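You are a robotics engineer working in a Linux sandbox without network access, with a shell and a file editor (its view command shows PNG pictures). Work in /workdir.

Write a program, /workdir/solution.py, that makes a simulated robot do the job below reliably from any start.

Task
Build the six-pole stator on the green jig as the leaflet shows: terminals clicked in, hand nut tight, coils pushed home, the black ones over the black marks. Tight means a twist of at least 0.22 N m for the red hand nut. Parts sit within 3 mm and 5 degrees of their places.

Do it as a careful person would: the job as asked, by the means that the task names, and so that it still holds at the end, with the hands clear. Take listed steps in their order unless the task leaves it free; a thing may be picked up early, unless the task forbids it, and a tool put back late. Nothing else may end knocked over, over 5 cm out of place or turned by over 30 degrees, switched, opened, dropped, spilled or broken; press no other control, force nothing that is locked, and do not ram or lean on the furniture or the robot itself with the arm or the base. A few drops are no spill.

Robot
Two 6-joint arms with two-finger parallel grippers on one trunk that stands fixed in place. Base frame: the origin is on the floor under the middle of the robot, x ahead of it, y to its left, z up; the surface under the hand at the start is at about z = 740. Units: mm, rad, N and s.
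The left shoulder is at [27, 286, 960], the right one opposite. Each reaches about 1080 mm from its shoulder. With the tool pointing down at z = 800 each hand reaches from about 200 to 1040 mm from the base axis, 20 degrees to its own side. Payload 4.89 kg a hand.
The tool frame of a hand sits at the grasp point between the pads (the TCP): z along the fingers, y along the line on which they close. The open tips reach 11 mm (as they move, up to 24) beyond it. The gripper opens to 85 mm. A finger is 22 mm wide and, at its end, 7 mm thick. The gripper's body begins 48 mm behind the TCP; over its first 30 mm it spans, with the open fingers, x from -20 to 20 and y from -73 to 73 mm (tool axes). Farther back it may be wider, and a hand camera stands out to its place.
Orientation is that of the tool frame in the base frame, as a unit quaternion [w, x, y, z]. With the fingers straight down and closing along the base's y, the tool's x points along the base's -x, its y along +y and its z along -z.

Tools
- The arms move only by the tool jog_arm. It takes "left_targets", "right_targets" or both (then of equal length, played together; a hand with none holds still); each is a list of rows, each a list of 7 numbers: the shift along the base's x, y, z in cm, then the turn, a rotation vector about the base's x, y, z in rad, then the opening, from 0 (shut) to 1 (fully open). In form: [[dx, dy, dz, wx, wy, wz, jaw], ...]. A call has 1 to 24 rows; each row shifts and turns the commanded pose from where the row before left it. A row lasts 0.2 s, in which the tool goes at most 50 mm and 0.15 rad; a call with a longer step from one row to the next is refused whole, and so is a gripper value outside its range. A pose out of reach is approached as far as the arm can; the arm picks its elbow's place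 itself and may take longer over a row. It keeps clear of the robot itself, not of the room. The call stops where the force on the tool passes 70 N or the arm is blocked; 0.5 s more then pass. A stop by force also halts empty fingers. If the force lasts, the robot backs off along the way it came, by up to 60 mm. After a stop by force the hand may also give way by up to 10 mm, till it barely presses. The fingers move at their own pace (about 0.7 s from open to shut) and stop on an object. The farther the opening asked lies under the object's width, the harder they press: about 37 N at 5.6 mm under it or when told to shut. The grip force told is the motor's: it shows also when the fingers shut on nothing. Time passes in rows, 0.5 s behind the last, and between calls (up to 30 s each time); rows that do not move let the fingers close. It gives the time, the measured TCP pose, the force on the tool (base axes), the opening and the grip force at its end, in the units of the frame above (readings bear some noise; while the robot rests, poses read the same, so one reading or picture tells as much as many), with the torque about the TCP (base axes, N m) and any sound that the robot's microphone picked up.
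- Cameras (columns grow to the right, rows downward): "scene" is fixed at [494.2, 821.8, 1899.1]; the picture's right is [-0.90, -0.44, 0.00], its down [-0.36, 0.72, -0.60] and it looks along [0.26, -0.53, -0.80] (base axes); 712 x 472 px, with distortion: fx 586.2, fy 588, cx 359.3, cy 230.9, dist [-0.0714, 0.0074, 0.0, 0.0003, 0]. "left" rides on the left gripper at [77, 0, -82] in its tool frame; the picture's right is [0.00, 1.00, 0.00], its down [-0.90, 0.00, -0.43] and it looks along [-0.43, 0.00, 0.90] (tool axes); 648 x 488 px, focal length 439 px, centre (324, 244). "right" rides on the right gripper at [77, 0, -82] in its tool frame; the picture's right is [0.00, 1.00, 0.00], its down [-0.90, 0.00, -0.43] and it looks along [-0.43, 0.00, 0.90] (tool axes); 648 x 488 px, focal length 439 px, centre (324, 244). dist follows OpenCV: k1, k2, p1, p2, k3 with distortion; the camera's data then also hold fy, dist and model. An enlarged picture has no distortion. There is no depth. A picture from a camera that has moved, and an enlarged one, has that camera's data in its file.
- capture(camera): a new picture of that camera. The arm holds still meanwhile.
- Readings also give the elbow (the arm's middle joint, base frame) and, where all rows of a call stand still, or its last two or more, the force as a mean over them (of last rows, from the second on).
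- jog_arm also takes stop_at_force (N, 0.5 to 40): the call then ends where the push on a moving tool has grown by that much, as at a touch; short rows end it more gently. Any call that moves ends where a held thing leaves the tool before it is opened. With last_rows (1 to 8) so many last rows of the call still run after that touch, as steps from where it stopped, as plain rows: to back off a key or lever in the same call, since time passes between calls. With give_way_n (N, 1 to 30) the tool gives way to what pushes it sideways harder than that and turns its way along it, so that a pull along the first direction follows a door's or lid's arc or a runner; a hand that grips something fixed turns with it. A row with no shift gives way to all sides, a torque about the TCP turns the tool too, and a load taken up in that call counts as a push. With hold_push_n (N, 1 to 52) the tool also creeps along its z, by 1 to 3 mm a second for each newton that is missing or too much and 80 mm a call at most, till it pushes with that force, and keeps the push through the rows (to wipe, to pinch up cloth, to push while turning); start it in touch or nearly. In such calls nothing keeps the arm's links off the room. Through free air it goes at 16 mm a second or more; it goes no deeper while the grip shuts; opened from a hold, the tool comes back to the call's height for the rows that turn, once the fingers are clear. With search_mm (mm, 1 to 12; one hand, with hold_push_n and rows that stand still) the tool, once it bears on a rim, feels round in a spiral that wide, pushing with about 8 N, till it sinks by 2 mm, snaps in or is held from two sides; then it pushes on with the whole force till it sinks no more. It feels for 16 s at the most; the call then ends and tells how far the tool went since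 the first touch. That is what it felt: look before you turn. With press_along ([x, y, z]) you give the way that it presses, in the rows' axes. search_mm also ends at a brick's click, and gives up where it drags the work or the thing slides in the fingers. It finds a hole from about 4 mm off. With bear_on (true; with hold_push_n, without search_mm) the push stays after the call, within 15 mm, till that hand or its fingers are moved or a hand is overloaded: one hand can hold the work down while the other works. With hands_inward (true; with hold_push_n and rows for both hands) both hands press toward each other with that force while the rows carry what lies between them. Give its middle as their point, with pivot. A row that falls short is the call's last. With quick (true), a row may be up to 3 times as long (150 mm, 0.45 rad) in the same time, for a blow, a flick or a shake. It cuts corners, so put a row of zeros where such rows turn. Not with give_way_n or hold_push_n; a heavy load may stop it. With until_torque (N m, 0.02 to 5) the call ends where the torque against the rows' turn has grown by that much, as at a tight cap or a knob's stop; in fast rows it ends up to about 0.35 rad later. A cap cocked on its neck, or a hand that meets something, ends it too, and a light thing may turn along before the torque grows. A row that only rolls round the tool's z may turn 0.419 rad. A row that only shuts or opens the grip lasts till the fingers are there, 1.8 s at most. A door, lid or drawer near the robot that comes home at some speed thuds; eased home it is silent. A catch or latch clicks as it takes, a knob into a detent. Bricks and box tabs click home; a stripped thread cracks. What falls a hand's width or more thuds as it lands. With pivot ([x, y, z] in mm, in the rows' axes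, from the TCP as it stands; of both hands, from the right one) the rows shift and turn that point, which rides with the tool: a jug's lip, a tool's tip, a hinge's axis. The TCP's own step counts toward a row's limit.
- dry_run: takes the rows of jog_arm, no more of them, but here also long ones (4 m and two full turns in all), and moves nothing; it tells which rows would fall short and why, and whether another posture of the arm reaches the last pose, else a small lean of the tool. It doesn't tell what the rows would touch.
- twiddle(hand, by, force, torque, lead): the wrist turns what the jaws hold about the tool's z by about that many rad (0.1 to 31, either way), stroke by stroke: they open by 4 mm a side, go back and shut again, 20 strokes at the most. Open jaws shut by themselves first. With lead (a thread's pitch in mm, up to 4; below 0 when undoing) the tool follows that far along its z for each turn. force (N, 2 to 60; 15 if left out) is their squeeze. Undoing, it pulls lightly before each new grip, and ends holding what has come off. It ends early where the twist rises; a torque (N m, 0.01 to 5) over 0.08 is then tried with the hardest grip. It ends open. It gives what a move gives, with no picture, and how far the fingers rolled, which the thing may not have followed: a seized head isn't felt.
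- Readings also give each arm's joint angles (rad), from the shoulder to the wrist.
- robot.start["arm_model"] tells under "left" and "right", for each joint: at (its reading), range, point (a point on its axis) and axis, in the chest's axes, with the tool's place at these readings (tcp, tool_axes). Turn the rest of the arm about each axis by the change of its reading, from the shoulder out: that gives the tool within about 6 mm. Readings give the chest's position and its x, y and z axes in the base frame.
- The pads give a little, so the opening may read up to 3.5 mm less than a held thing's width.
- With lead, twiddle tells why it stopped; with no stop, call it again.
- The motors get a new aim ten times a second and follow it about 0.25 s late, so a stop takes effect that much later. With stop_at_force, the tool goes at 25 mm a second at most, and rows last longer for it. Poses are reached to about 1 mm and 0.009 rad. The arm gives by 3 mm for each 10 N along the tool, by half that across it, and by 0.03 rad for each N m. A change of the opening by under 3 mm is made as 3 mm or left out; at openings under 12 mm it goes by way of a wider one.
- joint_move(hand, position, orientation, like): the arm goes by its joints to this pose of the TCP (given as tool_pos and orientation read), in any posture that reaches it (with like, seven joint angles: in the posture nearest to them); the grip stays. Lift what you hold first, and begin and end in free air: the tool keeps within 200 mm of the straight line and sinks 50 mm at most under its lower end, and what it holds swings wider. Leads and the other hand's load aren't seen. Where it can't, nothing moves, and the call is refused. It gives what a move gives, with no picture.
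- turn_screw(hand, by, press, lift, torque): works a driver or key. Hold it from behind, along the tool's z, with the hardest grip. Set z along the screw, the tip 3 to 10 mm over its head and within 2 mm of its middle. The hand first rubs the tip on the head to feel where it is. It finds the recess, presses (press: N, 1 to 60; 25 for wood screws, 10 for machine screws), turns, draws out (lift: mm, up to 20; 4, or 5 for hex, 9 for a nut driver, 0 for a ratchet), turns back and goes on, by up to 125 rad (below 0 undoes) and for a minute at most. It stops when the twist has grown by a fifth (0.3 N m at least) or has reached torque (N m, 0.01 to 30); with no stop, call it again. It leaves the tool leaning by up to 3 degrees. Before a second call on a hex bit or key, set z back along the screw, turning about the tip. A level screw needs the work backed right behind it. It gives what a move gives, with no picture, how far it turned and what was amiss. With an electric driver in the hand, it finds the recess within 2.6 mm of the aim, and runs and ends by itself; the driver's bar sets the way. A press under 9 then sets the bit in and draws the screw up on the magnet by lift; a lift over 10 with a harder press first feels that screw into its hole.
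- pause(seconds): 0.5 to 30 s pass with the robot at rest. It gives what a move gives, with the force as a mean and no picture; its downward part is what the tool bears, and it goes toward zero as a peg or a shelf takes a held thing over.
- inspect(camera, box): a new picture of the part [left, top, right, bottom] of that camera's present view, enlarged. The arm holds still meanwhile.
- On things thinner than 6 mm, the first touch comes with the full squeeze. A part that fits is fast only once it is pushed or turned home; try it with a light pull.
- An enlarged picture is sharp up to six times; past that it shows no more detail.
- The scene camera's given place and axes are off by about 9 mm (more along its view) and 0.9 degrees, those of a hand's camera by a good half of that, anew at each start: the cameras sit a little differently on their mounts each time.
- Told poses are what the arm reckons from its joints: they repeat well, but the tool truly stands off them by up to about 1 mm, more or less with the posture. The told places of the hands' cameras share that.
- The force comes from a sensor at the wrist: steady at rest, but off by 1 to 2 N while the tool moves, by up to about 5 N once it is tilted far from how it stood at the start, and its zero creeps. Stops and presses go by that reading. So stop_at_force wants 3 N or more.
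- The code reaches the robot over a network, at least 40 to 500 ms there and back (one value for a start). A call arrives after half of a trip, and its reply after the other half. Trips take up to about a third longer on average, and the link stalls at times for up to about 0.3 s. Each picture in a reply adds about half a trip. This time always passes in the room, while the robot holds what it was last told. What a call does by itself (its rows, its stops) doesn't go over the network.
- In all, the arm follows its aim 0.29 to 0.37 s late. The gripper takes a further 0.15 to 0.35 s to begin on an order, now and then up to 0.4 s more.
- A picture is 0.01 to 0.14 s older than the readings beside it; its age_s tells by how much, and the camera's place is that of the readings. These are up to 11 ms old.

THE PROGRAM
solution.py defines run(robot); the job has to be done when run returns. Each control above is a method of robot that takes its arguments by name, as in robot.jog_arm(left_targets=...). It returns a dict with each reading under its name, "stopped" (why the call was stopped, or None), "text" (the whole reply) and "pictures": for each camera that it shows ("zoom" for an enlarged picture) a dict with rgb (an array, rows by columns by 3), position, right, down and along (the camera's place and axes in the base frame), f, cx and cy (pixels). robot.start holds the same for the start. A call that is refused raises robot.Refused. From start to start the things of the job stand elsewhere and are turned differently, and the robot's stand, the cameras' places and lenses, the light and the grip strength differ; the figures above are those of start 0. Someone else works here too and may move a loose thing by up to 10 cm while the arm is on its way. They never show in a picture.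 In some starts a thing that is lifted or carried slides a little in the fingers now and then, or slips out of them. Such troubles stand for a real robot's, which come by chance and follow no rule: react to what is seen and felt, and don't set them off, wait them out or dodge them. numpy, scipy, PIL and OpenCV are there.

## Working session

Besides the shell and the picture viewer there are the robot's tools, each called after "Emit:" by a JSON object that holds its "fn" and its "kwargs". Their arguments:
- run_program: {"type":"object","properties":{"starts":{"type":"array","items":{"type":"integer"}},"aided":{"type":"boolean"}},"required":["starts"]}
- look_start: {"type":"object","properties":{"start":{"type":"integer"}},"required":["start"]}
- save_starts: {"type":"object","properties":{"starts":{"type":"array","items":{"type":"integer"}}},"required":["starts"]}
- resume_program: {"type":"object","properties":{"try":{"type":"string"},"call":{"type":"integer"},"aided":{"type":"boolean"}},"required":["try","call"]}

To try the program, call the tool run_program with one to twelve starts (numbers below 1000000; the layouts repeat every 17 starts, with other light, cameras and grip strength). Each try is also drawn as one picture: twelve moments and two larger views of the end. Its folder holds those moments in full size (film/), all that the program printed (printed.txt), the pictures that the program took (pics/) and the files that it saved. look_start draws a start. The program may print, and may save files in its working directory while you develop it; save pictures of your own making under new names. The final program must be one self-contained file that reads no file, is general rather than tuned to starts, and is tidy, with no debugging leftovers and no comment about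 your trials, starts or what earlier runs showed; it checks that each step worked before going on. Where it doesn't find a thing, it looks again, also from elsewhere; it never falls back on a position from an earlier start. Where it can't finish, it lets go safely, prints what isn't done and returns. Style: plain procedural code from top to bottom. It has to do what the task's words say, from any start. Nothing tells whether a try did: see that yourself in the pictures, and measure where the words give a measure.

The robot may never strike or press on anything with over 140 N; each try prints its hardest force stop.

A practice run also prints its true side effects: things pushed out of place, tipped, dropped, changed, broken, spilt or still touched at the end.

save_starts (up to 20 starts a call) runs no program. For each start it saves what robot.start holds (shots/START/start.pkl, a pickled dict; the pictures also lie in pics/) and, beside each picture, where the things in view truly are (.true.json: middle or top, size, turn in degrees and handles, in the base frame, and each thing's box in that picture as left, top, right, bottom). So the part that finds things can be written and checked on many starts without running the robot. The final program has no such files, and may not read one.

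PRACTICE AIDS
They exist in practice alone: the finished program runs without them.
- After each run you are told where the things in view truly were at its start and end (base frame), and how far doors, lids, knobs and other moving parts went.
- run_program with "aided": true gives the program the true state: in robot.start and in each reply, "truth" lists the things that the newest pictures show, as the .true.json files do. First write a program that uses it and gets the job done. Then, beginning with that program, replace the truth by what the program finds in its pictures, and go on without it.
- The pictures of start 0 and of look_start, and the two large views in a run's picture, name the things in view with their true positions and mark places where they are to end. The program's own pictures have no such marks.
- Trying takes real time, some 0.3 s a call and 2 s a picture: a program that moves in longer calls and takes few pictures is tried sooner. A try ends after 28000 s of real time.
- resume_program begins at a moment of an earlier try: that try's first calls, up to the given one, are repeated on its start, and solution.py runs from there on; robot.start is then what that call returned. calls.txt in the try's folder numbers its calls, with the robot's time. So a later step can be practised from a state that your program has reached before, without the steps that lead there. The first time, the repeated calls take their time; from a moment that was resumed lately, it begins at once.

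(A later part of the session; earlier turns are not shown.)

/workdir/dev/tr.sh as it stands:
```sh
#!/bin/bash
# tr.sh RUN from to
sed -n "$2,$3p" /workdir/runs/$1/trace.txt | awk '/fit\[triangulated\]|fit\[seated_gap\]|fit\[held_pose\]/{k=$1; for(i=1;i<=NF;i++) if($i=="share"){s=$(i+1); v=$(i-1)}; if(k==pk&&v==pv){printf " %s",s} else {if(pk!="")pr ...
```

Emit:
{"fn": "run_program", "kwargs": {"starts": [34,35,36,37,39,40,41,42,55,56], "aided": true}}

```text
start 34: the program ran to its end; ended at 1744 s after 656 calls; force stops 0; side effects: none; picture: runs/033_start34/film.png
truly, at the start (base frame, mm): lamination pack middle [790.0, 285.0, 756.0], turned -78.0 degrees; lamination pack middle [820.0, 430.0, 756.0], turned -110.0 degrees; lamination pack middle [940.0, 345.0, 756.0], turned -82.0 degrees; copper rivet middle [923.0, 127.0, 752.0], turned 12.0 degrees; copper rivet middle [985.0, 36.0, 752.0], turned 134.0 degrees; copper rivet middle [732.0, 189.0, 752.0], turned 177.0 degrees; copper coil middle [795.0, -59.0, 754.0], turned -180.0 degrees; copper coil middle [715.0, 68.0, 754.0], turned 167.0 degrees; black coil middle [718.0, -260.0, 754.0], turned -88.0 degrees; copper coil middle [884.0, 235.0, 754.0], turned -149.0 degrees; copper coil middle [807.0, -168.0, 754.0], turned 84.0 degrees; black coil middle [1032.0, -149.0, 754.0], turned 109.0 degrees; terminal plate middle [855.0, -260.0, 757.0], turned -75.0 degrees; clamp collar middle [847.0, -7.0, 750.0], turned 55.0 degrees; brass terminal middle [705.0, -144.0, 744.0], turned -64.0 degrees; brass terminal middle [799.0, -121.0, 744.0], turned 44.0 degrees
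truly, at the end (base frame, mm): lamination pack middle [820.0, 100.0, 787.0], turned -90.0 degrees; lamination pack middle [820.0, 100.0, 782.0], turned -90.0 degrees; lamination pack middle [820.0, 100.0, 791.0], turned -90.0 degrees; copper rivet middle [809.0, 118.0, 786.0], turned 127.0 degrees; copper rivet middle [809.0, 82.0, 786.0], turned -124.0 degrees; copper coil middle [787.0, 81.0, 786.0], turned -150.0 degrees; copper coil middle [853.0, 81.0, 786.0], turned 150.0 degrees; black coil middle [820.0, 138.0, 786.0], turned -90.0 degrees; copper coil middle [853.0, 119.0, 786.0], turned -150.0 degrees; copper coil middle [787.0, 118.0, 786.0], turned -30.0 degrees; black coil middle [820.0, 62.0, 786.0], turned 90.0 degrees; terminal plate middle [820.0, 100.0, 797.0], turned -90.0 degrees; clamp collar middle [820.0, 100.0, 810.0], turned 90.0 degrees; brass terminal middle [830.0, 118.0, 804.0], turned -150.0 degrees; brass terminal middle [798.0, 100.0, 804.0], turned 89.0 degrees; red hand nut middle [820.0, 100.0, 830.0], turned 101.0 degrees
The stator is built.

start 35: the program ran to its end; ended at 1671 s after 622 calls; force stops 0; side effects: none; picture: runs/033_start35/film.png
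truly, at the start (base frame, mm): lamination pack middle [640.0, 185.0, 756.0], turned -78.0 degrees; lamination pack middle [670.0, 330.0, 756.0], turned -110.0 degrees; lamination pack middle [790.0, 245.0, 756.0], turned -82.0 degrees; copper rivet middle [766.0, 147.0, 752.0], turned 19.0 degrees; copper rivet middle [714.0, -83.0, 752.0], turned 23.0 degrees; copper rivet middle [622.0, -83.0, 752.0], turned 18.0 degrees; copper coil middle [842.0, -338.0, 754.0], turned 136.0 degrees; copper coil middle [804.0, -62.0, 754.0], turned -41.0 degrees; black coil middle [515.0, -229.0, 754.0], turned 169.0 degrees; copper coil middle [561.0, -64.0, 754.0], turned 122.0 degrees; copper coil middle [705.0, -218.0, 754.0], turned 1.0 degrees; black coil middle [844.0, -10.0, 754.0], turned 129.0 degrees; terminal plate middle [705.0, -360.0, 757.0], turned -75.0 degrees; clamp collar middle [458.0, -46.0, 750.0], turned -123.0 degrees; brass terminal middle [617.0, -232.0, 744.0], turned -27.0 degrees; brass terminal middle [543.0, 14.0, 744.0], turned 83.0 degrees
truly, at the end (base frame, mm): lamination pack middle [670.0, 0.0, 787.0], turned -90.0 degrees; lamination pack middle [670.0, 0.0, 782.0], turned -90.0 degrees; lamination pack middle [670.0, 0.0, 791.0], turned -90.0 degrees; copper rivet middle [659.0, -18.0, 786.0], turned 71.0 degrees; copper rivet middle [691.0, 0.0, 786.0], turned 12.0 degrees; copper rivet middle [659.0, 18.0, 786.0], turned 12.0 degrees; copper coil middle [637.0, -20.0, 786.0], turned -150.0 degrees; copper coil middle [704.0, 18.0, 786.0], turned 30.0 degrees; black coil middle [670.0, 38.0, 786.0], turned 90.0 degrees; copper coil middle [637.0, 19.0, 786.0], turned 150.0 degrees; copper coil middle [704.0, -19.0, 786.0], turned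 -30.0 degrees; black coil middle [670.0, -38.0, 786.0], turned 90.0 degrees; terminal plate middle [670.0, 0.0, 797.0], turned -90.0 degrees; clamp collar middle [670.0, 0.0, 810.0], turned -118.0 degrees; brass terminal middle [681.0, 18.0, 804.0], turned -150.0 degrees; brass terminal middle [648.0, 0.0, 804.0], turned 153.0 degrees
The stator is built.

start 36: the program ran to its end; ended at 1627 s after 643 calls; force stops 0; side effects: none; picture: runs/033_start36/film.png
truly, at the start (base frame, mm): lamination pack middle [690.0, 235.0, 756.0], turned -78.0 degrees; lamination pack middle [720.0, 380.0, 756.0], turned -110.0 degrees; lamination pack middle [840.0, 295.0, 756.0], turned -82.0 degrees; copper rivet middle [839.0, -228.0, 752.0], turned -44.0 degrees; copper rivet middle [511.0, -6.0, 752.0], turned -69.0 degrees; copper rivet middle [827.0, 2.0, 752.0], turned 179.0 degrees; copper coil middle [750.0, -207.0, 754.0], turned 130.0 degrees; copper coil middle [602.0, 132.0, 754.0], turned -28.0 degrees; black coil middle [882.0, -229.0, 754.0], turned -33.0 degrees; copper coil middle [816.0, 203.0, 754.0], turned 114.0 degrees; copper coil middle [605.0, 29.0, 754.0], turned -94.0 degrees; black coil middle [674.0, -228.0, 754.0], turned -161.0 degrees; terminal plate middle [755.0, -310.0, 757.0], turned -75.0 degrees; clamp collar middle [692.0, -120.0, 750.0], turned -18.0 degrees; brass terminal middle [838.0, 39.0, 744.0], turned -17.0 degrees; brass terminal middle [741.0, 143.0, 744.0], turned -60.0 degrees
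truly, at the end (base frame, mm): lamination pack middle [720.0, 50.0, 787.0], turned -90.0 degrees; lamination pack middle [720.0, 50.0, 782.0], turned -90.0 degrees; lamination pack middle [720.0, 50.0, 791.0], turned -90.0 degrees; copper rivet middle [709.0, 68.0, 786.0], turned -73.0 degrees; copper rivet middle [709.0, 32.0, 786.0], turned -143.0 degrees; copper coil middle [753.0, 69.0, 786.0], turned -150.0 degrees; copper coil middle [687.0, 69.0, 786.0], turned -30.0 degrees; black coil middle [721.0, 88.0, 786.0], turned 90.0 degrees; copper coil middle [687.0, 31.0, 786.0], turned -150.0 degrees; black coil middle [720.0, 12.0, 786.0], turned 90.0 degrees; terminal plate middle [720.0, 50.0, 797.0], turned -90.0 degrees; clamp collar middle [720.0, 51.0, 810.0], turned -1.0 degrees; brass terminal middle [698.0, 50.0, 804.0], turned -31.0 degrees; red hand nut middle [720.0, 50.0, 830.0], turned -19.0 degrees; magnet cage middle [720.0, -700.0, 753.0], turned -90.0 degrees
The stator is built.

start 37: the program ran to its end; ended at 1578 s after 611 calls; force stops 0; side effects: none; picture: runs/033_start37/film.png
truly, at the start (base frame, mm): lamination pack middle [640.0, 185.0, 756.0], turned -78.0 degrees; lamination pack middle [670.0, 330.0, 756.0], turned -110.0 degrees; lamination pack middle [790.0, 245.0, 756.0], turned -82.0 degrees; copper rivet middle [778.0, -20.0, 752.0], turned 142.0 degrees; copper rivet middle [858.0, 110.0, 757.0], turned -61.0 degrees; copper rivet middle [845.0, -7.0, 752.0], turned 42.0 degrees; copper coil middle [651.0, -273.0, 754.0], turned 6.0 degrees; copper coil middle [454.0, -238.0, 754.0], turned 157.0 degrees; black coil middle [593.0, -251.0, 754.0], turned 35.0 degrees; copper coil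 middle [741.0, -290.0, 754.0], turned -69.0 degrees; copper coil middle [843.0, -179.0, 754.0], turned -4.0 degrees; black coil middle [792.0, -430.0, 754.0], turned 64.0 degrees; terminal plate middle [705.0, -360.0, 757.0], turned -75.0 degrees; clamp collar middle [897.0, -319.0, 750.0], turned 134.0 degrees; brass terminal middle [470.0, -178.0, 744.0], turned 72.0 degrees; brass terminal middle [537.0, -322.0, 744.0], turned -59.0 degrees
truly, at the end (base frame, mm): lamination pack middle [670.0, 0.0, 787.0], turned -90.0 degrees; lamination pack middle [670.0, 0.0, 782.0], turned -90.0 degrees; lamination pack middle [670.0, 0.0, 791.0], turned -90.0 degrees; copper rivet middle [691.0, 0.0, 786.0], turned 143.0 degrees; copper rivet middle [660.0, -18.0, 786.0], turned -12.0 degrees; copper rivet middle [659.0, 18.0, 786.0], turned 41.0 degrees; copper coil middle [637.0, -19.0, 786.0], turned 30.0 degrees; copper coil middle [703.0, -19.0, 786.0], turned 150.0 degrees; black coil middle [670.0, -38.0, 786.0], turned -90.0 degrees; copper coil middle [637.0, 18.0, 786.0], turned -30.0 degrees; copper coil middle [703.0, 19.0, 786.0], turned 30.0 degrees; black coil middle [670.0, 38.0, 786.0], turned 90.0 degrees; terminal plate middle [670.0, 0.0, 797.0], turned -89.0 degrees; clamp collar middle [670.0, 0.0, 810.0], turned 172.0 degrees; brass terminal middle [648.0, 0.0, 804.0], turned 152.0 degrees; brass terminal middle [681.0, -18.0, 804.0], turned 150.0 degrees
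The stator is built.

start 39: the program ran to its end; ended at 1813 s after 665 calls; force stops 0; side effects: none; picture: runs/033_start39/film.png
truly, at the start (base frame, mm): lamination pack middle [690.0, 335.0, 756.0], turned -78.0 degrees; lamination pack middle [720.0, 480.0, 756.0], turned -110.0 degrees; lamination pack middle [840.0, 395.0, 756.0], turned -82.0 degrees; copper rivet middle [747.0, -5.0, 752.0], turned -129.0 degrees; copper rivet middle [612.0, 204.0, 752.0], turned 101.0 degrees; copper rivet middle [829.0, 126.0, 752.0], turned 1.0 degrees; copper coil middle [590.0, 39.0, 754.0], turned 23.0 degrees; copper coil middle [889.0, -151.0, 754.0], turned 53.0 degrees; black coil middle [665.0, -82.0, 754.0], turned -24.0 degrees; copper coil middle [856.0, -269.0, 754.0], turned -5.0 degrees; copper coil middle [599.0, 253.0, 754.0], turned -123.0 degrees; black coil middle [939.0, -148.0, 754.0], turned -59.0 degrees; terminal plate middle [753.0, -211.0, 757.0], turned -79.0 degrees; clamp collar middle [853.0, 67.0, 750.0], turned -12.0 degrees; brass terminal middle [705.0, -10.0, 744.0], turned 146.0 degrees; brass terminal middle [742.0, 43.0, 744.0], turned -124.0 degrees
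truly, at the end (base frame, mm): lamination pack middle [720.0, 150.0, 791.0], turned -90.0 degrees; lamination pack middle [720.0, 150.0, 782.0], turned -90.0 degrees; lamination pack middle [720.0, 150.0, 787.0], turned -90.0 degrees; copper rivet middle [709.0, 131.0, 786.0], turned -75.0 degrees; copper rivet middle [709.0, 168.0, 786.0], turned 70.0 degrees; copper coil middle [753.0, 169.0, 786.0], turned 30.0 degrees; copper coil middle [753.0, 131.0, 786.0], turned -30.0 degrees; black coil middle [720.0, 111.0, 786.0], turned -90.0 degrees; copper coil middle [687.0, 168.0, 786.0], turned -30.0 degrees; copper coil middle [687.0, 131.0, 786.0], turned -150.0 degrees; black coil middle [720.0, 188.0, 786.0], turned -90.0 degrees; terminal plate middle [720.0, 150.0, 797.0], turned -90.0 degrees; clamp collar middle [721.0, 150.0, 810.0], turned -29.0 degrees; brass terminal middle [730.0, 168.0, 804.0], turned 46.0 degrees; brass terminal middle [698.0, 149.0, 804.0], turned 151.0 degrees; brass terminal middle [731.0, 131.0, 804.0], turned 77.0 degrees
The stator is built.

start 40: the program ran to its end; ended at 2235 s after 718 calls; force stops 0; side effects: none; picture: runs/033_start40/film.png
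truly, at the start (base frame, mm): lamination pack middle [740.0, 185.0, 756.0], turned -78.0 degrees; lamination pack middle [770.0, 330.0, 756.0], turned -110.0 degrees; lamination pack middle [890.0, 245.0, 756.0], turned -82.0 degrees; copper rivet middle [702.0, -211.0, 752.0], turned 39.0 degrees; copper rivet middle [844.0, 106.0, 752.0], turned 48.0 degrees; copper rivet middle [932.0, 163.0, 752.0], turned -130.0 degrees; copper coil middle [877.0, -349.0, 754.0], turned -117.0 degrees; copper coil middle [977.0, -246.0, 754.0], turned 74.0 degrees; black coil middle [695.0, -334.0, 754.0], turned -147.0 degrees; copper coil middle [568.0, 61.0, 754.0], turned 139.0 degrees; copper coil middle [915.0, -9.0, 754.0], turned -173.0 degrees; black coil middle [904.0, -71.0, 754.0], turned 100.0 degrees; terminal plate middle [805.0, -360.0, 757.0], turned -75.0 degrees; clamp collar middle [788.0, -129.0, 750.0], turned -78.0 degrees; brass terminal middle [984.0, -332.0, 744.0], turned -172.0 degrees; brass terminal middle [877.0, 5.0, 744.0], turned 64.0 degrees
truly, at the end (base frame, mm): lamination pack middle [770.0, 0.0, 787.0], turned -90.0 degrees; lamination pack middle [770.0, 0.0, 782.0], turned -90.0 degrees; lamination pack middle [770.0, 0.0, 791.0], turned -90.0 degrees; copper rivet middle [759.0, 18.0, 786.0], turned 40.0 degrees; copper rivet middle [759.0, -18.0, 786.0], turned 110.0 degrees; copper rivet middle [791.0, 0.0, 786.0], turned -153.0 degrees; copper coil middle [803.0, -19.0, 786.0], turned 150.0 degrees; copper coil middle [737.0, 19.0, 786.0], turned -30.0 degrees; black coil middle [770.0, -38.0, 786.0], turned -90.0 degrees; copper coil middle [803.0, 18.0, 786.0], turned -150.0 degrees; copper coil middle [737.0, -19.0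, 786.0], turned -150.0 degrees; black coil middle [770.0, 38.0, 786.0], turned -90.0 degrees; terminal plate middle [770.0, 0.0, 797.0], turned -90.0 degrees; clamp collar middle [770.0, 0.0, 810.0], turned -70.0 degrees; brass terminal middle [780.0, 18.0, 804.0], turned -106.0 degrees; brass terminal middle [781.0, -19.0, 804.0], turned 170.0 degrees
The stator is built.

start 41: the program ran to its end; ended at 1847 s after 675 calls; force stops 0; side effects: none; picture: runs/033_start41/film.png
truly, at the start (base frame, mm): lamination pack middle [790.0, 385.0, 756.0], turned -78.0 degrees; lamination pack middle [820.0, 530.0, 756.0], turned -110.0 degrees; lamination pack middle [940.0, 445.0, 756.0], turned -82.0 degrees; copper rivet middle [871.0, 336.0, 752.0], turned -57.0 degrees; copper rivet middle [710.0, 184.0, 752.0], turned -105.0 degrees; copper rivet middle [940.0, 45.0, 757.0], turned 34.0 degrees; copper coil middle [967.0, -263.0, 754.0], turned 29.0 degrees; copper coil middle [694.0, 297.0, 754.0], turned 25.0 degrees; black coil middle [971.0, 194.0, 754.0], turned -164.0 degrees; copper coil middle [861.0, 24.0, 754.0], turned -167.0 degrees; copper coil middle [699.0, 60.0, 754.0], turned 89.0 degrees; black coil middle [898.0, -78.0, 754.0], turned -122.0 degrees; terminal plate middle [855.0, -160.0, 757.0], turned -75.0 degrees; clamp collar middle [660.0, -84.0, 750.0], turned 117.0 degrees; brass terminal middle [818.0, 43.0, 744.0], turned -131.0 degrees; brass terminal middle [910.0, 333.0, 744.0], turned -25.0 degrees
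truly, at the end (base frame, mm): lamination pack middle [820.0, 200.0, 787.0], turned -90.0 degrees; lamination pack middle [820.0, 200.0, 782.0], turned -90.0 degrees; lamination pack middle [820.0, 200.0, 791.0], turned -90.0 degrees; copper rivet middle [809.0, 218.0, 786.0], turned -137.0 degrees; copper rivet middle [809.0, 181.0, 786.0], turned 79.0 degrees; copper coil middle [787.0, 219.0, 786.0], turned -30.0 degrees; copper coil middle [853.0, 219.0, 786.0], turned 30.0 degrees; black coil middle [820.0, 162.0, 786.0], turned -90.0 degrees; copper coil middle [787.0, 181.0, 786.0], turned -150.0 degrees; copper coil middle [853.0, 180.0, 786.0], turned 150.0 degrees; black coil middle [821.0, 238.0, 786.0], turned 90.0 degrees; terminal plate middle [820.0, 200.0, 797.0], turned -89.0 degrees; clamp collar middle [820.0, 200.0, 810.0], turned 138.0 degrees; brass terminal middle [831.0, 181.0, 804.0], turned 149.0 degrees; brass terminal middle [798.0, 200.0, 804.0], turned 156.0 degrees; red hand nut middle [820.0, 200.0, 830.0], turned -23.0 degrees
The stator is built.

start 42: the program ran to its end; ended at 1882 s after 666 calls; force stops 0; side effects: none; picture: runs/033_start42/film.png
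truly, at the start (base frame, mm): lamination pack middle [740.0, 285.0, 756.0], turned -78.0 degrees; lamination pack middle [770.0, 430.0, 756.0], turned -110.0 degrees; lamination pack middle [890.0, 345.0, 756.0], turned -82.0 degrees; copper rivet middle [756.0, -120.0, 752.0], turned 108.0 degrees; copper rivet middle [860.0, 184.0, 752.0], turned -53.0 degrees; copper rivet middle [965.0, 457.0, 752.0], turned -69.0 degrees; copper coil middle [950.0, -261.0, 754.0], turned -46.0 degrees; copper coil middle [901.0, 91.0, 754.0], turned 143.0 degrees; black coil middle [941.0, 9.0, 754.0], turned 10.0 degrees; copper coil middle [846.0, -139.0, 754.0], turned -159.0 degrees; copper coil middle [606.0, -117.0, 754.0], turned -54.0 degrees; black coil middle [643.0, -257.0, 754.0], turned 5.0 degrees; terminal plate middle [806.0, -262.0, 757.0], turned -74.0 degrees; clamp collar middle [894.0, -200.0, 750.0], turned 59.0 degrees; brass terminal middle [862.0, 242.0, 744.0], turned -67.0 degrees; brass terminal middle [963.0, -115.0, 744.0], turned 121.0 degrees
truly, at the end (base frame, mm): lamination pack middle [770.0, 100.0, 787.0], turned -90.0 degrees; lamination pack middle [770.0, 100.0, 782.0], turned -90.0 degrees; lamination pack middle [770.0, 100.0, 791.0], turned -90.0 degrees; copper rivet middle [759.0, 82.0, 786.0], turned 170.0 degrees; copper rivet middle [759.0, 118.0, 786.0], turned -75.0 degrees; copper rivet middle [791.0, 100.0, 786.0], turned -94.0 degrees; copper coil middle [803.0, 119.0, 786.0], turned 30.0 degrees; copper coil middle [737.0, 119.0, 786.0], turned 150.0 degrees; black coil middle [771.0, 62.0, 786.0], turned 90.0 degrees; copper coil middle [737.0, 81.0, 786.0], turned -150.0 degrees; copper coil middle [804.0, 82.0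, 786.0], turned -30.0 degrees; black coil middle [770.0, 138.0, 786.0], turned -90.0 degrees; terminal plate middle [770.0, 100.0, 797.0], turned -89.0 degrees; clamp collar middle [769.0, 100.0, 810.0], turned 101.0 degrees; brass terminal middle [781.0, 82.0, 804.0], turned 151.0 degrees; brass terminal middle [748.0, 99.0, 804.0], turned 151.0 degrees
The stator is built.

start 55: the program ran to its end; ended at 1730 s after 638 calls; force stops 0; side effects: none; picture: runs/033_start55/film.png
truly, at the start (base frame, mm): lamination pack middle [690.0, 235.0, 756.0], turned -78.0 degrees; lamination pack middle [720.0, 380.0, 756.0], turned -110.0 degrees; lamination pack middle [840.0, 295.0, 756.0], turned -82.0 degrees; copper rivet middle [896.0, 101.0, 757.0], turned -117.0 degrees; copper rivet middle [635.0, 107.0, 752.0], turned -28.0 degrees; copper rivet middle [749.0, -143.0, 752.0], turned 78.0 degrees; copper coil middle [595.0, -31.0, 754.0], turned -125.0 degrees; copper coil middle [513.0, -116.0, 754.0], turned 58.0 degrees; black coil middle [915.0, -313.0, 754.0], turned 13.0 degrees; copper coil middle [567.0, 111.0, 754.0], turned 80.0 degrees; copper coil middle [874.0, -45.0, 754.0], turned -57.0 degrees; black coil middle [742.0, -233.0, 754.0], turned 49.0 degrees; terminal plate middle [755.0, -310.0, 757.0], turned -75.0 degrees; clamp collar middle [635.0, -125.0, 750.0], turned 127.0 degrees; brass terminal middle [935.0, -155.0, 744.0], turned 40.0 degrees; brass terminal middle [674.0, -72.0, 744.0], turned 160.0 degrees
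truly, at the end (base frame, mm): lamination pack middle [720.0, 50.0, 787.0], turned -90.0 degrees; lamination pack middle [720.0, 50.0, 782.0], turned -90.0 degrees; lamination pack middle [720.0, 50.0, 791.0], turned -90.0 degrees; copper rivet middle [710.0, 32.0, 786.0], turned -66.0 degrees; copper rivet middle [741.0, 50.0, 786.0], turned -34.0 degrees; copper rivet middle [709.0, 68.0, 786.0], turned 72.0 degrees; copper coil middle [687.0, 69.0, 786.0], turned 150.0 degrees; copper coil middle [754.0, 32.0, 786.0], turned 150.0 degrees; black coil middle [721.0, 88.0, 786.0], turned 90.0 degrees; copper coil middle [754.0, 69.0, 786.0], turned -150.0 degrees; copper coil middle [687.0, 31.0, 786.0], turned 30.0 degrees; black coil middle [720.0, 12.0, 786.0], turned 90.0 degrees; terminal plate middle [720.0, 50.0, 797.0], turned -89.0 degrees; clamp collar middle [720.0, 50.0, 810.0], turned 151.0 degrees; brass terminal middle [731.0, 32.0, 804.0], turned 168.0 degrees; brass terminal middle [698.0, 50.0, 804.0], turned 169.0 degrees
The stator is built.

start 56: the program ran to its end; ended at 1658 s after 640 calls; force stops 0; side effects: none; picture: runs/033_start56/film.png
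truly, at the start (base frame, mm): lamination pack middle [690.0, 335.0, 756.0], turned -78.0 degrees; lamination pack middle [720.0, 480.0, 756.0], turned -110.0 degrees; lamination pack middle [840.0, 395.0, 756.0], turned -82.0 degrees; copper rivet middle [747.0, -5.0, 752.0], turned -129.0 degrees; copper rivet middle [612.0, 204.0, 752.0], turned 101.0 degrees; copper rivet middle [829.0, 126.0, 752.0], turned 1.0 degrees; copper coil middle [590.0, 39.0, 754.0], turned 23.0 degrees; copper coil middle [889.0, -151.0, 754.0], turned 53.0 degrees; black coil middle [665.0, -82.0, 754.0], turned -24.0 degrees; copper coil middle [856.0, -269.0, 754.0], turned -5.0 degrees; copper coil middle [599.0, 253.0, 754.0], turned -123.0 degrees; black coil middle [939.0, -148.0, 754.0], turned -59.0 degrees; terminal plate middle [753.0, -211.0, 757.0], turned -79.0 degrees; clamp collar middle [853.0, 67.0, 750.0], turned -12.0 degrees; brass terminal middle [705.0, -10.0, 744.0], turned 146.0 degrees; brass terminal middle [742.0, 43.0, 744.0], turned -124.0 degrees
truly, at the end (base frame, mm): lamination pack middle [720.0, 150.0, 791.0], turned -90.0 degrees; lamination pack middle [721.0, 150.0, 782.0], turned -90.0 degrees; lamination pack middle [720.0, 150.0, 787.0], turned -90.0 degrees; copper rivet middle [742.0, 150.0, 786.0], turned -128.0 degrees; copper rivet middle [710.0, 131.0, 786.0], turned 143.0 degrees; copper rivet middle [710.0, 168.0, 786.0], turned -11.0 degrees; copper coil middle [754.0, 131.0, 786.0], turned -30.0 degrees; copper coil middle [687.0, 169.0, 786.0], turned -30.0 degrees; black coil middle [720.0, 111.0, 786.0], turned -90.0 degrees; copper coil middle [687.0, 131.0, 786.0], turned 30.0 degrees; copper coil middle [753.0, 169.0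, 786.0], turned -150.0 degrees; black coil middle [720.0, 188.0, 786.0], turned -90.0 degrees; terminal plate middle [720.0, 150.0, 797.0], turned -90.0 degrees; clamp collar middle [720.0, 150.0, 810.0], turned -27.0 degrees; brass terminal middle [731.0, 169.0, 804.0], turned -153.0 degrees; brass terminal middle [731.0, 131.0, 804.0], turned 149.0 degrees
The stator is built.
```

```bash
cd /workdir; python3 dev/sum.py runs/033_start*/ | grep -v "stops so far" | grep -v "build pl/" | cut -c1-170; grep -h "twiddle" runs/033_start3[4-7]/trace.txt | cut -c1-420
```

```text
== runs/033_start34/ The stator is built.
== runs/033_start35/ The stator is built.
== runs/033_start36/ The stator is built.
 L347 [7:terminal] ! plan <terminal [741.6 143.6 745.3] up[ 1.  0. -0.] s1.00 rise-0.17> rel [ 21.  93. -36.] shift pl/0238.pkl
 L567 [9:terminal] < pick_up False cpu0
 L568 [9:terminal] > search terminal [ 632.08 -352.11  745.3 ] t=799.4 call=347
 L648 [9:terminal] < seated_gap (1.37, 0.00) cpu0
== runs/033_start37/ The stator is built.
== runs/033_start39/ The stator is built.
 L339 [7:terminal] #242 jog_arm right pos[499.8, -35.8, 864.8] open 0.0 row 15 right: the held thing left the tool
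 L342 [7:terminal] > search terminal [499.52 -35.11 844.93] t=603.1 call=243
 L427 [8:terminal] < pick_up False cpu0
 L428 [8:terminal] > search terminal [704.23  -8.9  745.22] t=714.6 call=291
 L445 [8:terminal] ! plan <terminal [727.8  50.4 745.2] up[ 1. -0. -0.] s1.00 rise-0.74> rel [   9. -101.  -36.] shift pl/0303.pk
 L450 [8:terminal] < pick_up False cpu0
 L451 [8:terminal] > search terminal [727.85  50.42 745.22] t=763.5 call=309
 L461 [8:terminal] < stray_on_work <terminal [724.3  45.5 745.2] up[ 1. -0. -0.] s1.00 rise-0.39> cpu22
 L522 [9:terminal] > search terminal t=891.7 call=355
== runs/033_start40/ The stator is built.
 L331 [7:terminal] ! plan <terminal [875.9   6.4 745.6] up[ 1. -0. -0.] s1.00 rise-0.07> rel [107.   5. -36.] shift pl/0237.pkl
 L956 [14:copper coil] #556 jog_arm right pos[865.6, -269.0, 900.2] open 16.6 row 8 right: the held thing left the tool
 L959 [14:copper coil] < slide_in False cpu0
 L960 [14:copper coil] > search copper coil [ 864.77 -266.94  880.07] t=1758.3 call=557
 L978 [14:copper coil] #569 jog_arm right pos[907.3, -576.9, 897.8] open 40.0 None right hand out of reach, approached as far as the arm can: row 23 (row 23: the arm wo
 L979 [14:copper coil] < pick_up False cpu0
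 L980 [14:copper coil] > search copper coil [ 906.61 -599.12  751.23] t=1797.4 call=569
== runs/033_start41/ The stator is built.
== runs/033_start42/ The stator is built.
 L681 [10:collar] < pick_up False cpu0
 L682 [10:collar] > search collar [ 894.35 -197.61  751.04] t=992.5 call=385
== runs/033_start55/ The stator is built.
 L241 [5:rivet] < examine None cpu4
 L521 [8:terminal] < seated_gap (2.11, 0.01) cpu0
== runs/033_start56/ The stator is built.
   #434 twiddle left {'hand': 'left', 'by': 31, 'lead': 1.25, 'torque': 0.3} pos[819.2, 100.0, 856.4] F[0.4, 0.2, 0.5] M[-0.02, 0.05, -0.01] open 48.4 g0.1 stop=None fingers rolled: 18.151 | strokes: 7
   #435 twiddle left {'hand': 'left', 'by': 31, 'lead': 1.25, 'torque': 0.3} pos[819.0, 100.1, 853.0] F[1.1, 0.2, -0.1] M[-0.02, 0.15, -0.02] open 48.4 g0.2 stop=None fingers rolled: 15.708 | strokes: 6
   #436 twiddle left {'hand': 'left', 'by': 31, 'lead': 1.25, 'torque': 0.3} pos[819.4, 100.0, 852.5] F[0.7, -0.4, -0.1] M[0.07, 0.09, -0.01] open 48.4 g0.0 stop=the twist at the wrist rose to the torque asked for fingers rolled: 3.997 | strokes: 4 | stopped: the twist at the wrist rose to the torque asked for
   #417 twiddle left {'hand': 'left', 'by': 31, 'lead': 1.25, 'torque': 0.3} pos[669.8, -0.2, 857.5] F[0.7, 0.7, -0.8] M[-0.08, 0.09, 0.01] open 48.0 g0.2 stop=None fingers rolled: 18.326 | strokes: 7
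   #418 twiddle left {'hand': 'left', 'by': 31, 'lead': 1.25, 'torque': 0.3} pos[670.3, -0.1, 855.7] F[0.9, 0.0, -0.8] M[0.01, 0.12, 0.04] open 48.0 g0.0 stop=None fingers rolled: 15.708 | strokes: 6
   #419 twiddle left {'hand': 'left', 'by': 31, 'lead': 1.25, 'torque': 0.3} pos[670.2, -0.1, 854.7] F[0.5, 0.0, -0.3] M[0.0, 0.06, 0.03] open 48.0 g0.1 stop=the twist at the wrist rose to the torque asked for fingers rolled: 3.979 | strokes: 4 | stopped: the twist at the wrist rose to the torque asked for
   #440 twiddle left {'hand': 'left', 'by': 31, 'lead': 1.25, 'torque': 0.3} pos[719.5, 50.0, 859.9] F[0.4, -0.3, 1.1] M[0.03, 0.09, -0.04] open 48.3 g0.1 stop=None fingers rolled: 18.151 | strokes: 7
   #441 twiddle left {'hand': 'left', 'by': 31, 'lead': 1.25, 'torque': 0.3} pos[720.0, 50.1, 856.4] F[-0.3, 0.3, 1.6] M[-0.05, -0.03, -0.05] open 48.3 g0.0 stop=None fingers rolled: 15.708 | strokes: 6
   #442 twiddle left {'hand': 'left', 'by': 31, 'lead': 1.25, 'torque': 0.3} pos[720.0, 50.4, 855.2] F[0.4, -0.1, 1.3] M[-0.01, 0.09, -0.05] open 48.3 g0.0 stop=the twist at the wrist rose to the torque asked for fingers rolled: 3.979 | strokes: 4 | stopped: the twist at the wrist rose to the torque asked for
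   #401 twiddle left {'hand': 'left', 'by': 31, 'lead': 1.25, 'torque': 0.3} pos[670.2, 0.3, 858.6] F[0.2, 0.2, 0.5] M[-0.02, 0.03, 0.0] open 48.0 g0.1 stop=None fingers rolled: 18.151 | strokes: 7
   #402 twiddle left {'hand': 'left', 'by': 31, 'lead': 1.25, 'torque': 0.3} pos[670.0, 0.0, 855.9] F[-0.1, 0.6, 0.0] M[-0.06, -0.03, -0.01] open 48.0 g0.1 stop=None fingers rolled: 15.708 | strokes: 6
   #403 twiddle left {'hand': 'left', 'by': 31, 'lead': 1.25, 'torque': 0.3} pos[670.1, 0.0, 855.9] F[0.3, 0.1, -0.2] M[0.02, 0.05, -0.01] open 48.0 g0.0 stop=the twist at the wrist rose to the torque asked for fingers rolled: 3.979 | strokes: 4 | stopped: the twist at the wrist rose to the torque asked for
```

```bash
cd /workdir && dev/tr.sh 033_start40 945 1030 330; dev/tr.sh 033_start39 440 470 200
```

```text
   fit[triangulated] v200 0.76
 < examine <copper coil [ 876.3 -347.6  755.7] up[-0. -0.  1.] s1.00 rise-0.56> cpu2
 < best_move (<right w26.9 o39.9 c0.2 tilt0 tool[ 876. -348.  776.] G[ 0.   0.  19.9]>, <right w26.9 o39.9 c0.6 tilt0 tool[808. -21. 808.] G[ 0.   0.  19.9]>) cpu0
 > pick_up <copper coil [ 876.3 -347.6  755.7] up[-0. -0.  1.] s1.00 rise-0.56> <right w26.9 o39.9 c0.2 tilt0 tool[ 876. -348.  776.] G[ 0.   0.  19.9]> t=1735.8 call=550
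  #553 right {'sf': 5.0} pos[877.8, -348.9, 774.8] F[0.6, 0.2, 0.4] open 40.0 g0.1  
  #554 right {} pos[877.8, -348.9, 775.0] F[0.5, 0.4, 0.6] open 26.6 g30.9  
  #555 right {'sf': 15.0} pos[877.8, -349.0, 805.2] F[0.4, 0.4, -1.0] open 26.6 g31.0  
 < pick_up True cpu0
   #556 right {} pos[865.6, -269.0, 900.2] F[0.1, -0.2, -0.5] open 16.6 g0.2 stop=stopped in row 8 (right hand): the held thing left the tool heard: thud | stopped in row 8 (right hand): the held thing left the tool
   #557 pause right {'seconds': 1.0} pos[865.6, -269.1, 900.1] F[0.1, -0.3, -0.4] open 16.6 g0.1  
  < line_up None cpu0
 < slide_in False cpu0
 > search copper coil [ 864.77 -266.94  880.07] t=1758.3 call=557
  > examine <copper coil [ 907.3 -599.6  751.2] up[1. 0. 0.] s0.77 rise0.00> t=1774.3 call=563
   fit[triangulated] v207 0.92 0.92 0.92 0.92 0.92
  < examine <copper coil [ 906.6 -599.1  751.2] up[1. 0. 0.] s1.00 rise-0.34> cpu2
 < search <copper coil [ 906.6 -599.1  751.2] up[1. 0. 0.] s1.00 rise-0.34> cpu5
  < best_move (<right w26.9 o39.9 c4.3 tilt60 tool[ 907. -577.  764.] G[-12.9   0.   22.4]>, <right w26.9 o39.9 c2.0 tilt30 tool[578. -65. 779.] G[-12.9   0.   22.4]>) cpu3
 < best_shift (<right w26.9 o39.9 c4.3 tilt60 tool[ 907. -577.  764.] G[-12.9   0.   22.4]>, <right w26.9 o39.9 c2.0 tilt30 tool[578. -65. 779.] G[-12.9   0.   22.4]>) cpu3
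 > pick_up <copper coil [ 906.6 -599.1  751.2] up[1. 0. 0.] s1.00 rise-0.34> <right w26.9 o39.9 c4.3 tilt60 tool[ 907. -577.  764.] G[-12.9   0.   22.4]> t=1785.7 call=568
  #569 right {} pos[907.3, -576.9, 897.8] F[2.8, 0.1, 1.7] open 40.0 g0.0  right hand out of reach, approached as far as the arm can: row 23 (row 23: the arm would meet the robot's body; short by 1.0 mm and 0.052 rad)
 < pick_up False cpu0
 > search copper coil [ 906.61 -599.12  751.23] t=1797.4 call=569
  > examine <copper coil [ 906.3 -599.1  751.2] up[1. 0. 0.] s0.89 rise0.00> t=1803.7 call=571
   fit[triangulated] v211 0.93 0.93 0.93 0.93 0.93
  < examine <copper coil [ 906.7 -599.   751.2] up[1. 0. 0.] s1.00 rise-0.67> cpu3
 < search <copper coil [ 906.7 -599.   751.2] up[1. 0. 0.] s1.00 rise-0.67> cpu3
  < best_move (<right w26.9 o39.9 c3.2 tilt45 tool[ 907. -584.  767.] G[15.5  0.  15.5]>, <right w26.9 o39.9 c3.0 tilt45 tool[602. -50. 772.] G[15.5  0.  15.5]>) cpu3
 < best_shift (<right w26.9 o39.9 c3.2 tilt45 tool[ 907. -584.  767.] G[15.5  0.  15.5]>, <right w26.9 o39.9 c3.0 tilt45 tool[602. -50. 772.] G[15.5  0.  15.5]>) cpu3
 > pick_up <copper coil [ 906.7 -599.   751.2] up[1. 0. 0.] s1.00 rise-0.67> <right w26.9 o39.9 c3.2 tilt45 tool[ 907. -584.  767.] G[15.5  0.  15.5]> t=1812.9 call=576
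  #579 right {'sf': 5.0} pos[907.4, -584.3, 766.6] F[1.7, -1.1, 1.7] open 39.6 g0.1  
  #580 right {} pos[907.3, -584.3, 766.6] F[1.7, -1.0, 1.9] open 26.6 g32.7  
  #581 right {'sf': 15.0} pos[907.3, -584.3, 796.5] F[1.6, -0.9, 0.6] open 26.6 g32.8  
 < pick_up True cpu0
 > set_down <right w26.9 o39.9 c3.0 tilt45 tool[602. -50. 772.] G[15.5  0.  15.5]> t=1832.9 call=581
   fit[held_pose] v213 0.97 0.97
   held v213 copper coil 0.97 slid [ 0.2 -0.1 -0. ] [ 0.1  0.3 -0.3]
  < true_grip [15.59  0.09 15.28] r[  -0.3 -135.3    0. ] cpu0
  #585 right {'sf': 4.0} pos[603.7, -51.9, 771.3] F[1.6, -1.2, 3.7] open 26.6 g32.7  
  #586 right {} pos[603.7, -51.9, 771.3] F[2.0, -0.8, 2.3] open 39.6 g0.1  
 < set_down None cpu0
 > examine <copper coil [589.1 -58.2 756.5] up[0. 0. 1.] s1.01 rise0.00> t=1850.0 call=587
   fit[triangulated] v216 0.94 0.95 0.95 0.95 0.71
 < examine <copper coil [588.7 -58.7 755.7] up[-0. -0.  1.] s1.00 rise-0.50> cpu3
 < best_move (<left w26.9 o39.9 c0.2 tilt0 tool[589. -59. 776.] G[ 0.   0.  19.9]>, <left w26.9 o39.9 c0.5 tilt0 tool[808. -21. 808.] G[ 0.   0.  19.9]>) cpu0
 > pick_up <copper coil [588.7 -58.7 755.7] up[-0. -0.  1.] s1.00 rise-0.50> <left w26.9 o39.9 c0.2 tilt0 tool[589. -59. 776.] G[ 0.   0.  19.9]> t=1865.5 call=593
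  #596 left {'sf': 5.0} pos[590.3, -59.7, 775.2] F[-0.7, 0.2, 0.7] open 40.3 g0.1  
  #597 left {} pos[590.3, -59.7, 775.3] F[-0.4, 0.3, 1.1] open 26.6 g29.9  
  #598 left {'sf': 15.0} pos[590.0, -59.3, 804.8] F[-0.5, 0.2, 0.1] open 26.6 g30.1  
 < pick_up True cpu0
   fit[held_pose] v218 0.94 0.94
    held v218 copper coil 0.94 slid [ 0.2 -0.1 -0.3] [-0.  -0.1  0.1]
  < best_move (<left w8.8 o21.8 c0.5 tilt0 tool[730.  49. 766.] G[-20.6   0.   12. ]>, <left w8.8 o21.8 c0.0 tilt0 tool[511. -30. 767.] G[-20.6   0.   12. ]>) cpu0
 < best_shift (<left w8.8 o21.8 c0.5 tilt0 tool[730.  49. 766.] G[-20.6   0.   12. ]>, <left w8.8 o21.8 c0.0 tilt0 tool[511. -30. 767.] G[-20.6   0.   12. ]>) cpu0
 ! plan <terminal [727.8  50.4 745.2] up[ 1. -0. -0.] s1.00 rise-0.74> rel [   9. -101.  -36.] shift pl/0303.pkl
 > pick_up <terminal [727.8  50.4 745.2] up[ 1. -0. -0.] s1.00 rise-0.74> <left w8.8 o21.8 c0.5 tilt0 tool[730.  49. 766.] G[-20.6   0.   12. ]> t=747.5 call=303
  #306 left {'sf': 5.0} pos[730.1, 47.8, 764.7] F[1.0, 0.5, 0.1] open 21.2 g0.1  
  #307 left {} pos[730.1, 47.8, 764.8] F[0.8, 0.3, 0.2] open 13.9 g37.8  
  #308 left {} pos[730.1, 47.8, 764.7] F[0.6, 0.2, -0.2] open 21.6 g0.1  
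 < pick_up False cpu0
 > search terminal [727.85  50.42 745.22] t=763.5 call=309
  > stray_on_work terminal t=763.5 call=309
   strays 125 [array([   6., -106.,  -37.]), array([   7., -104.,  -35.])]
   > examine <terminal [724.5  45.  744. ] up[-0.8   0.59  0.12] s0.00 rise0.00> t=777.7 call=315
   fit[triangulated] v130 0.91 0.91 0.91 0.90 0.90
   < examine <terminal [724.3  45.5 745.2] up[ 1. -0. -0.] s1.00 rise-0.39> cpu3
  < stray_on_work <terminal [724.3  45.5 745.2] up[ 1. -0. -0.] s1.00 rise-0.39> cpu22
 < search <terminal [724.3  45.5 745.2] up[ 1. -0. -0.] s1.00 rise-0.39> cpu22
 < best_handover (<right w8.8 o14.8 c1.3 tilt0 tool[715.  52. 766.] G[-20.6   0.   -1.8]>, <None w8.8 oNone c0.0 tilt45 tool[549.  25. 876.] G[ 0.   0.  35.2]>, <left w8.8 o21.8 c0.1 tilt0 tool[730. 1
 ! plan <terminal [724.3  45.5 745.2] up[ 1. -0. -0.] s1.00 rise-0.39> rel [   5. -105.  -36.] build pl/0320.pkl
 > pick_up <terminal [724.3  45.5 745.2] up[ 1. -0. -0.] s1.00 rise-0.39> <right w8.8 o14.8 c1.3 tilt0 tool[715.  52. 766.] G[-20.6   0.   -1.8]> t=806.2 call=320
  #324 right {'sf': 5.0} pos[715.4, 50.9, 765.4] F[-1.0, -0.4, 0.8] open 14.5 g0.0  
  #325 right {} pos[715.4, 50.9, 765.4] F[-0.8, -0.6, 0.9] open 8.8 g38.3  
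```

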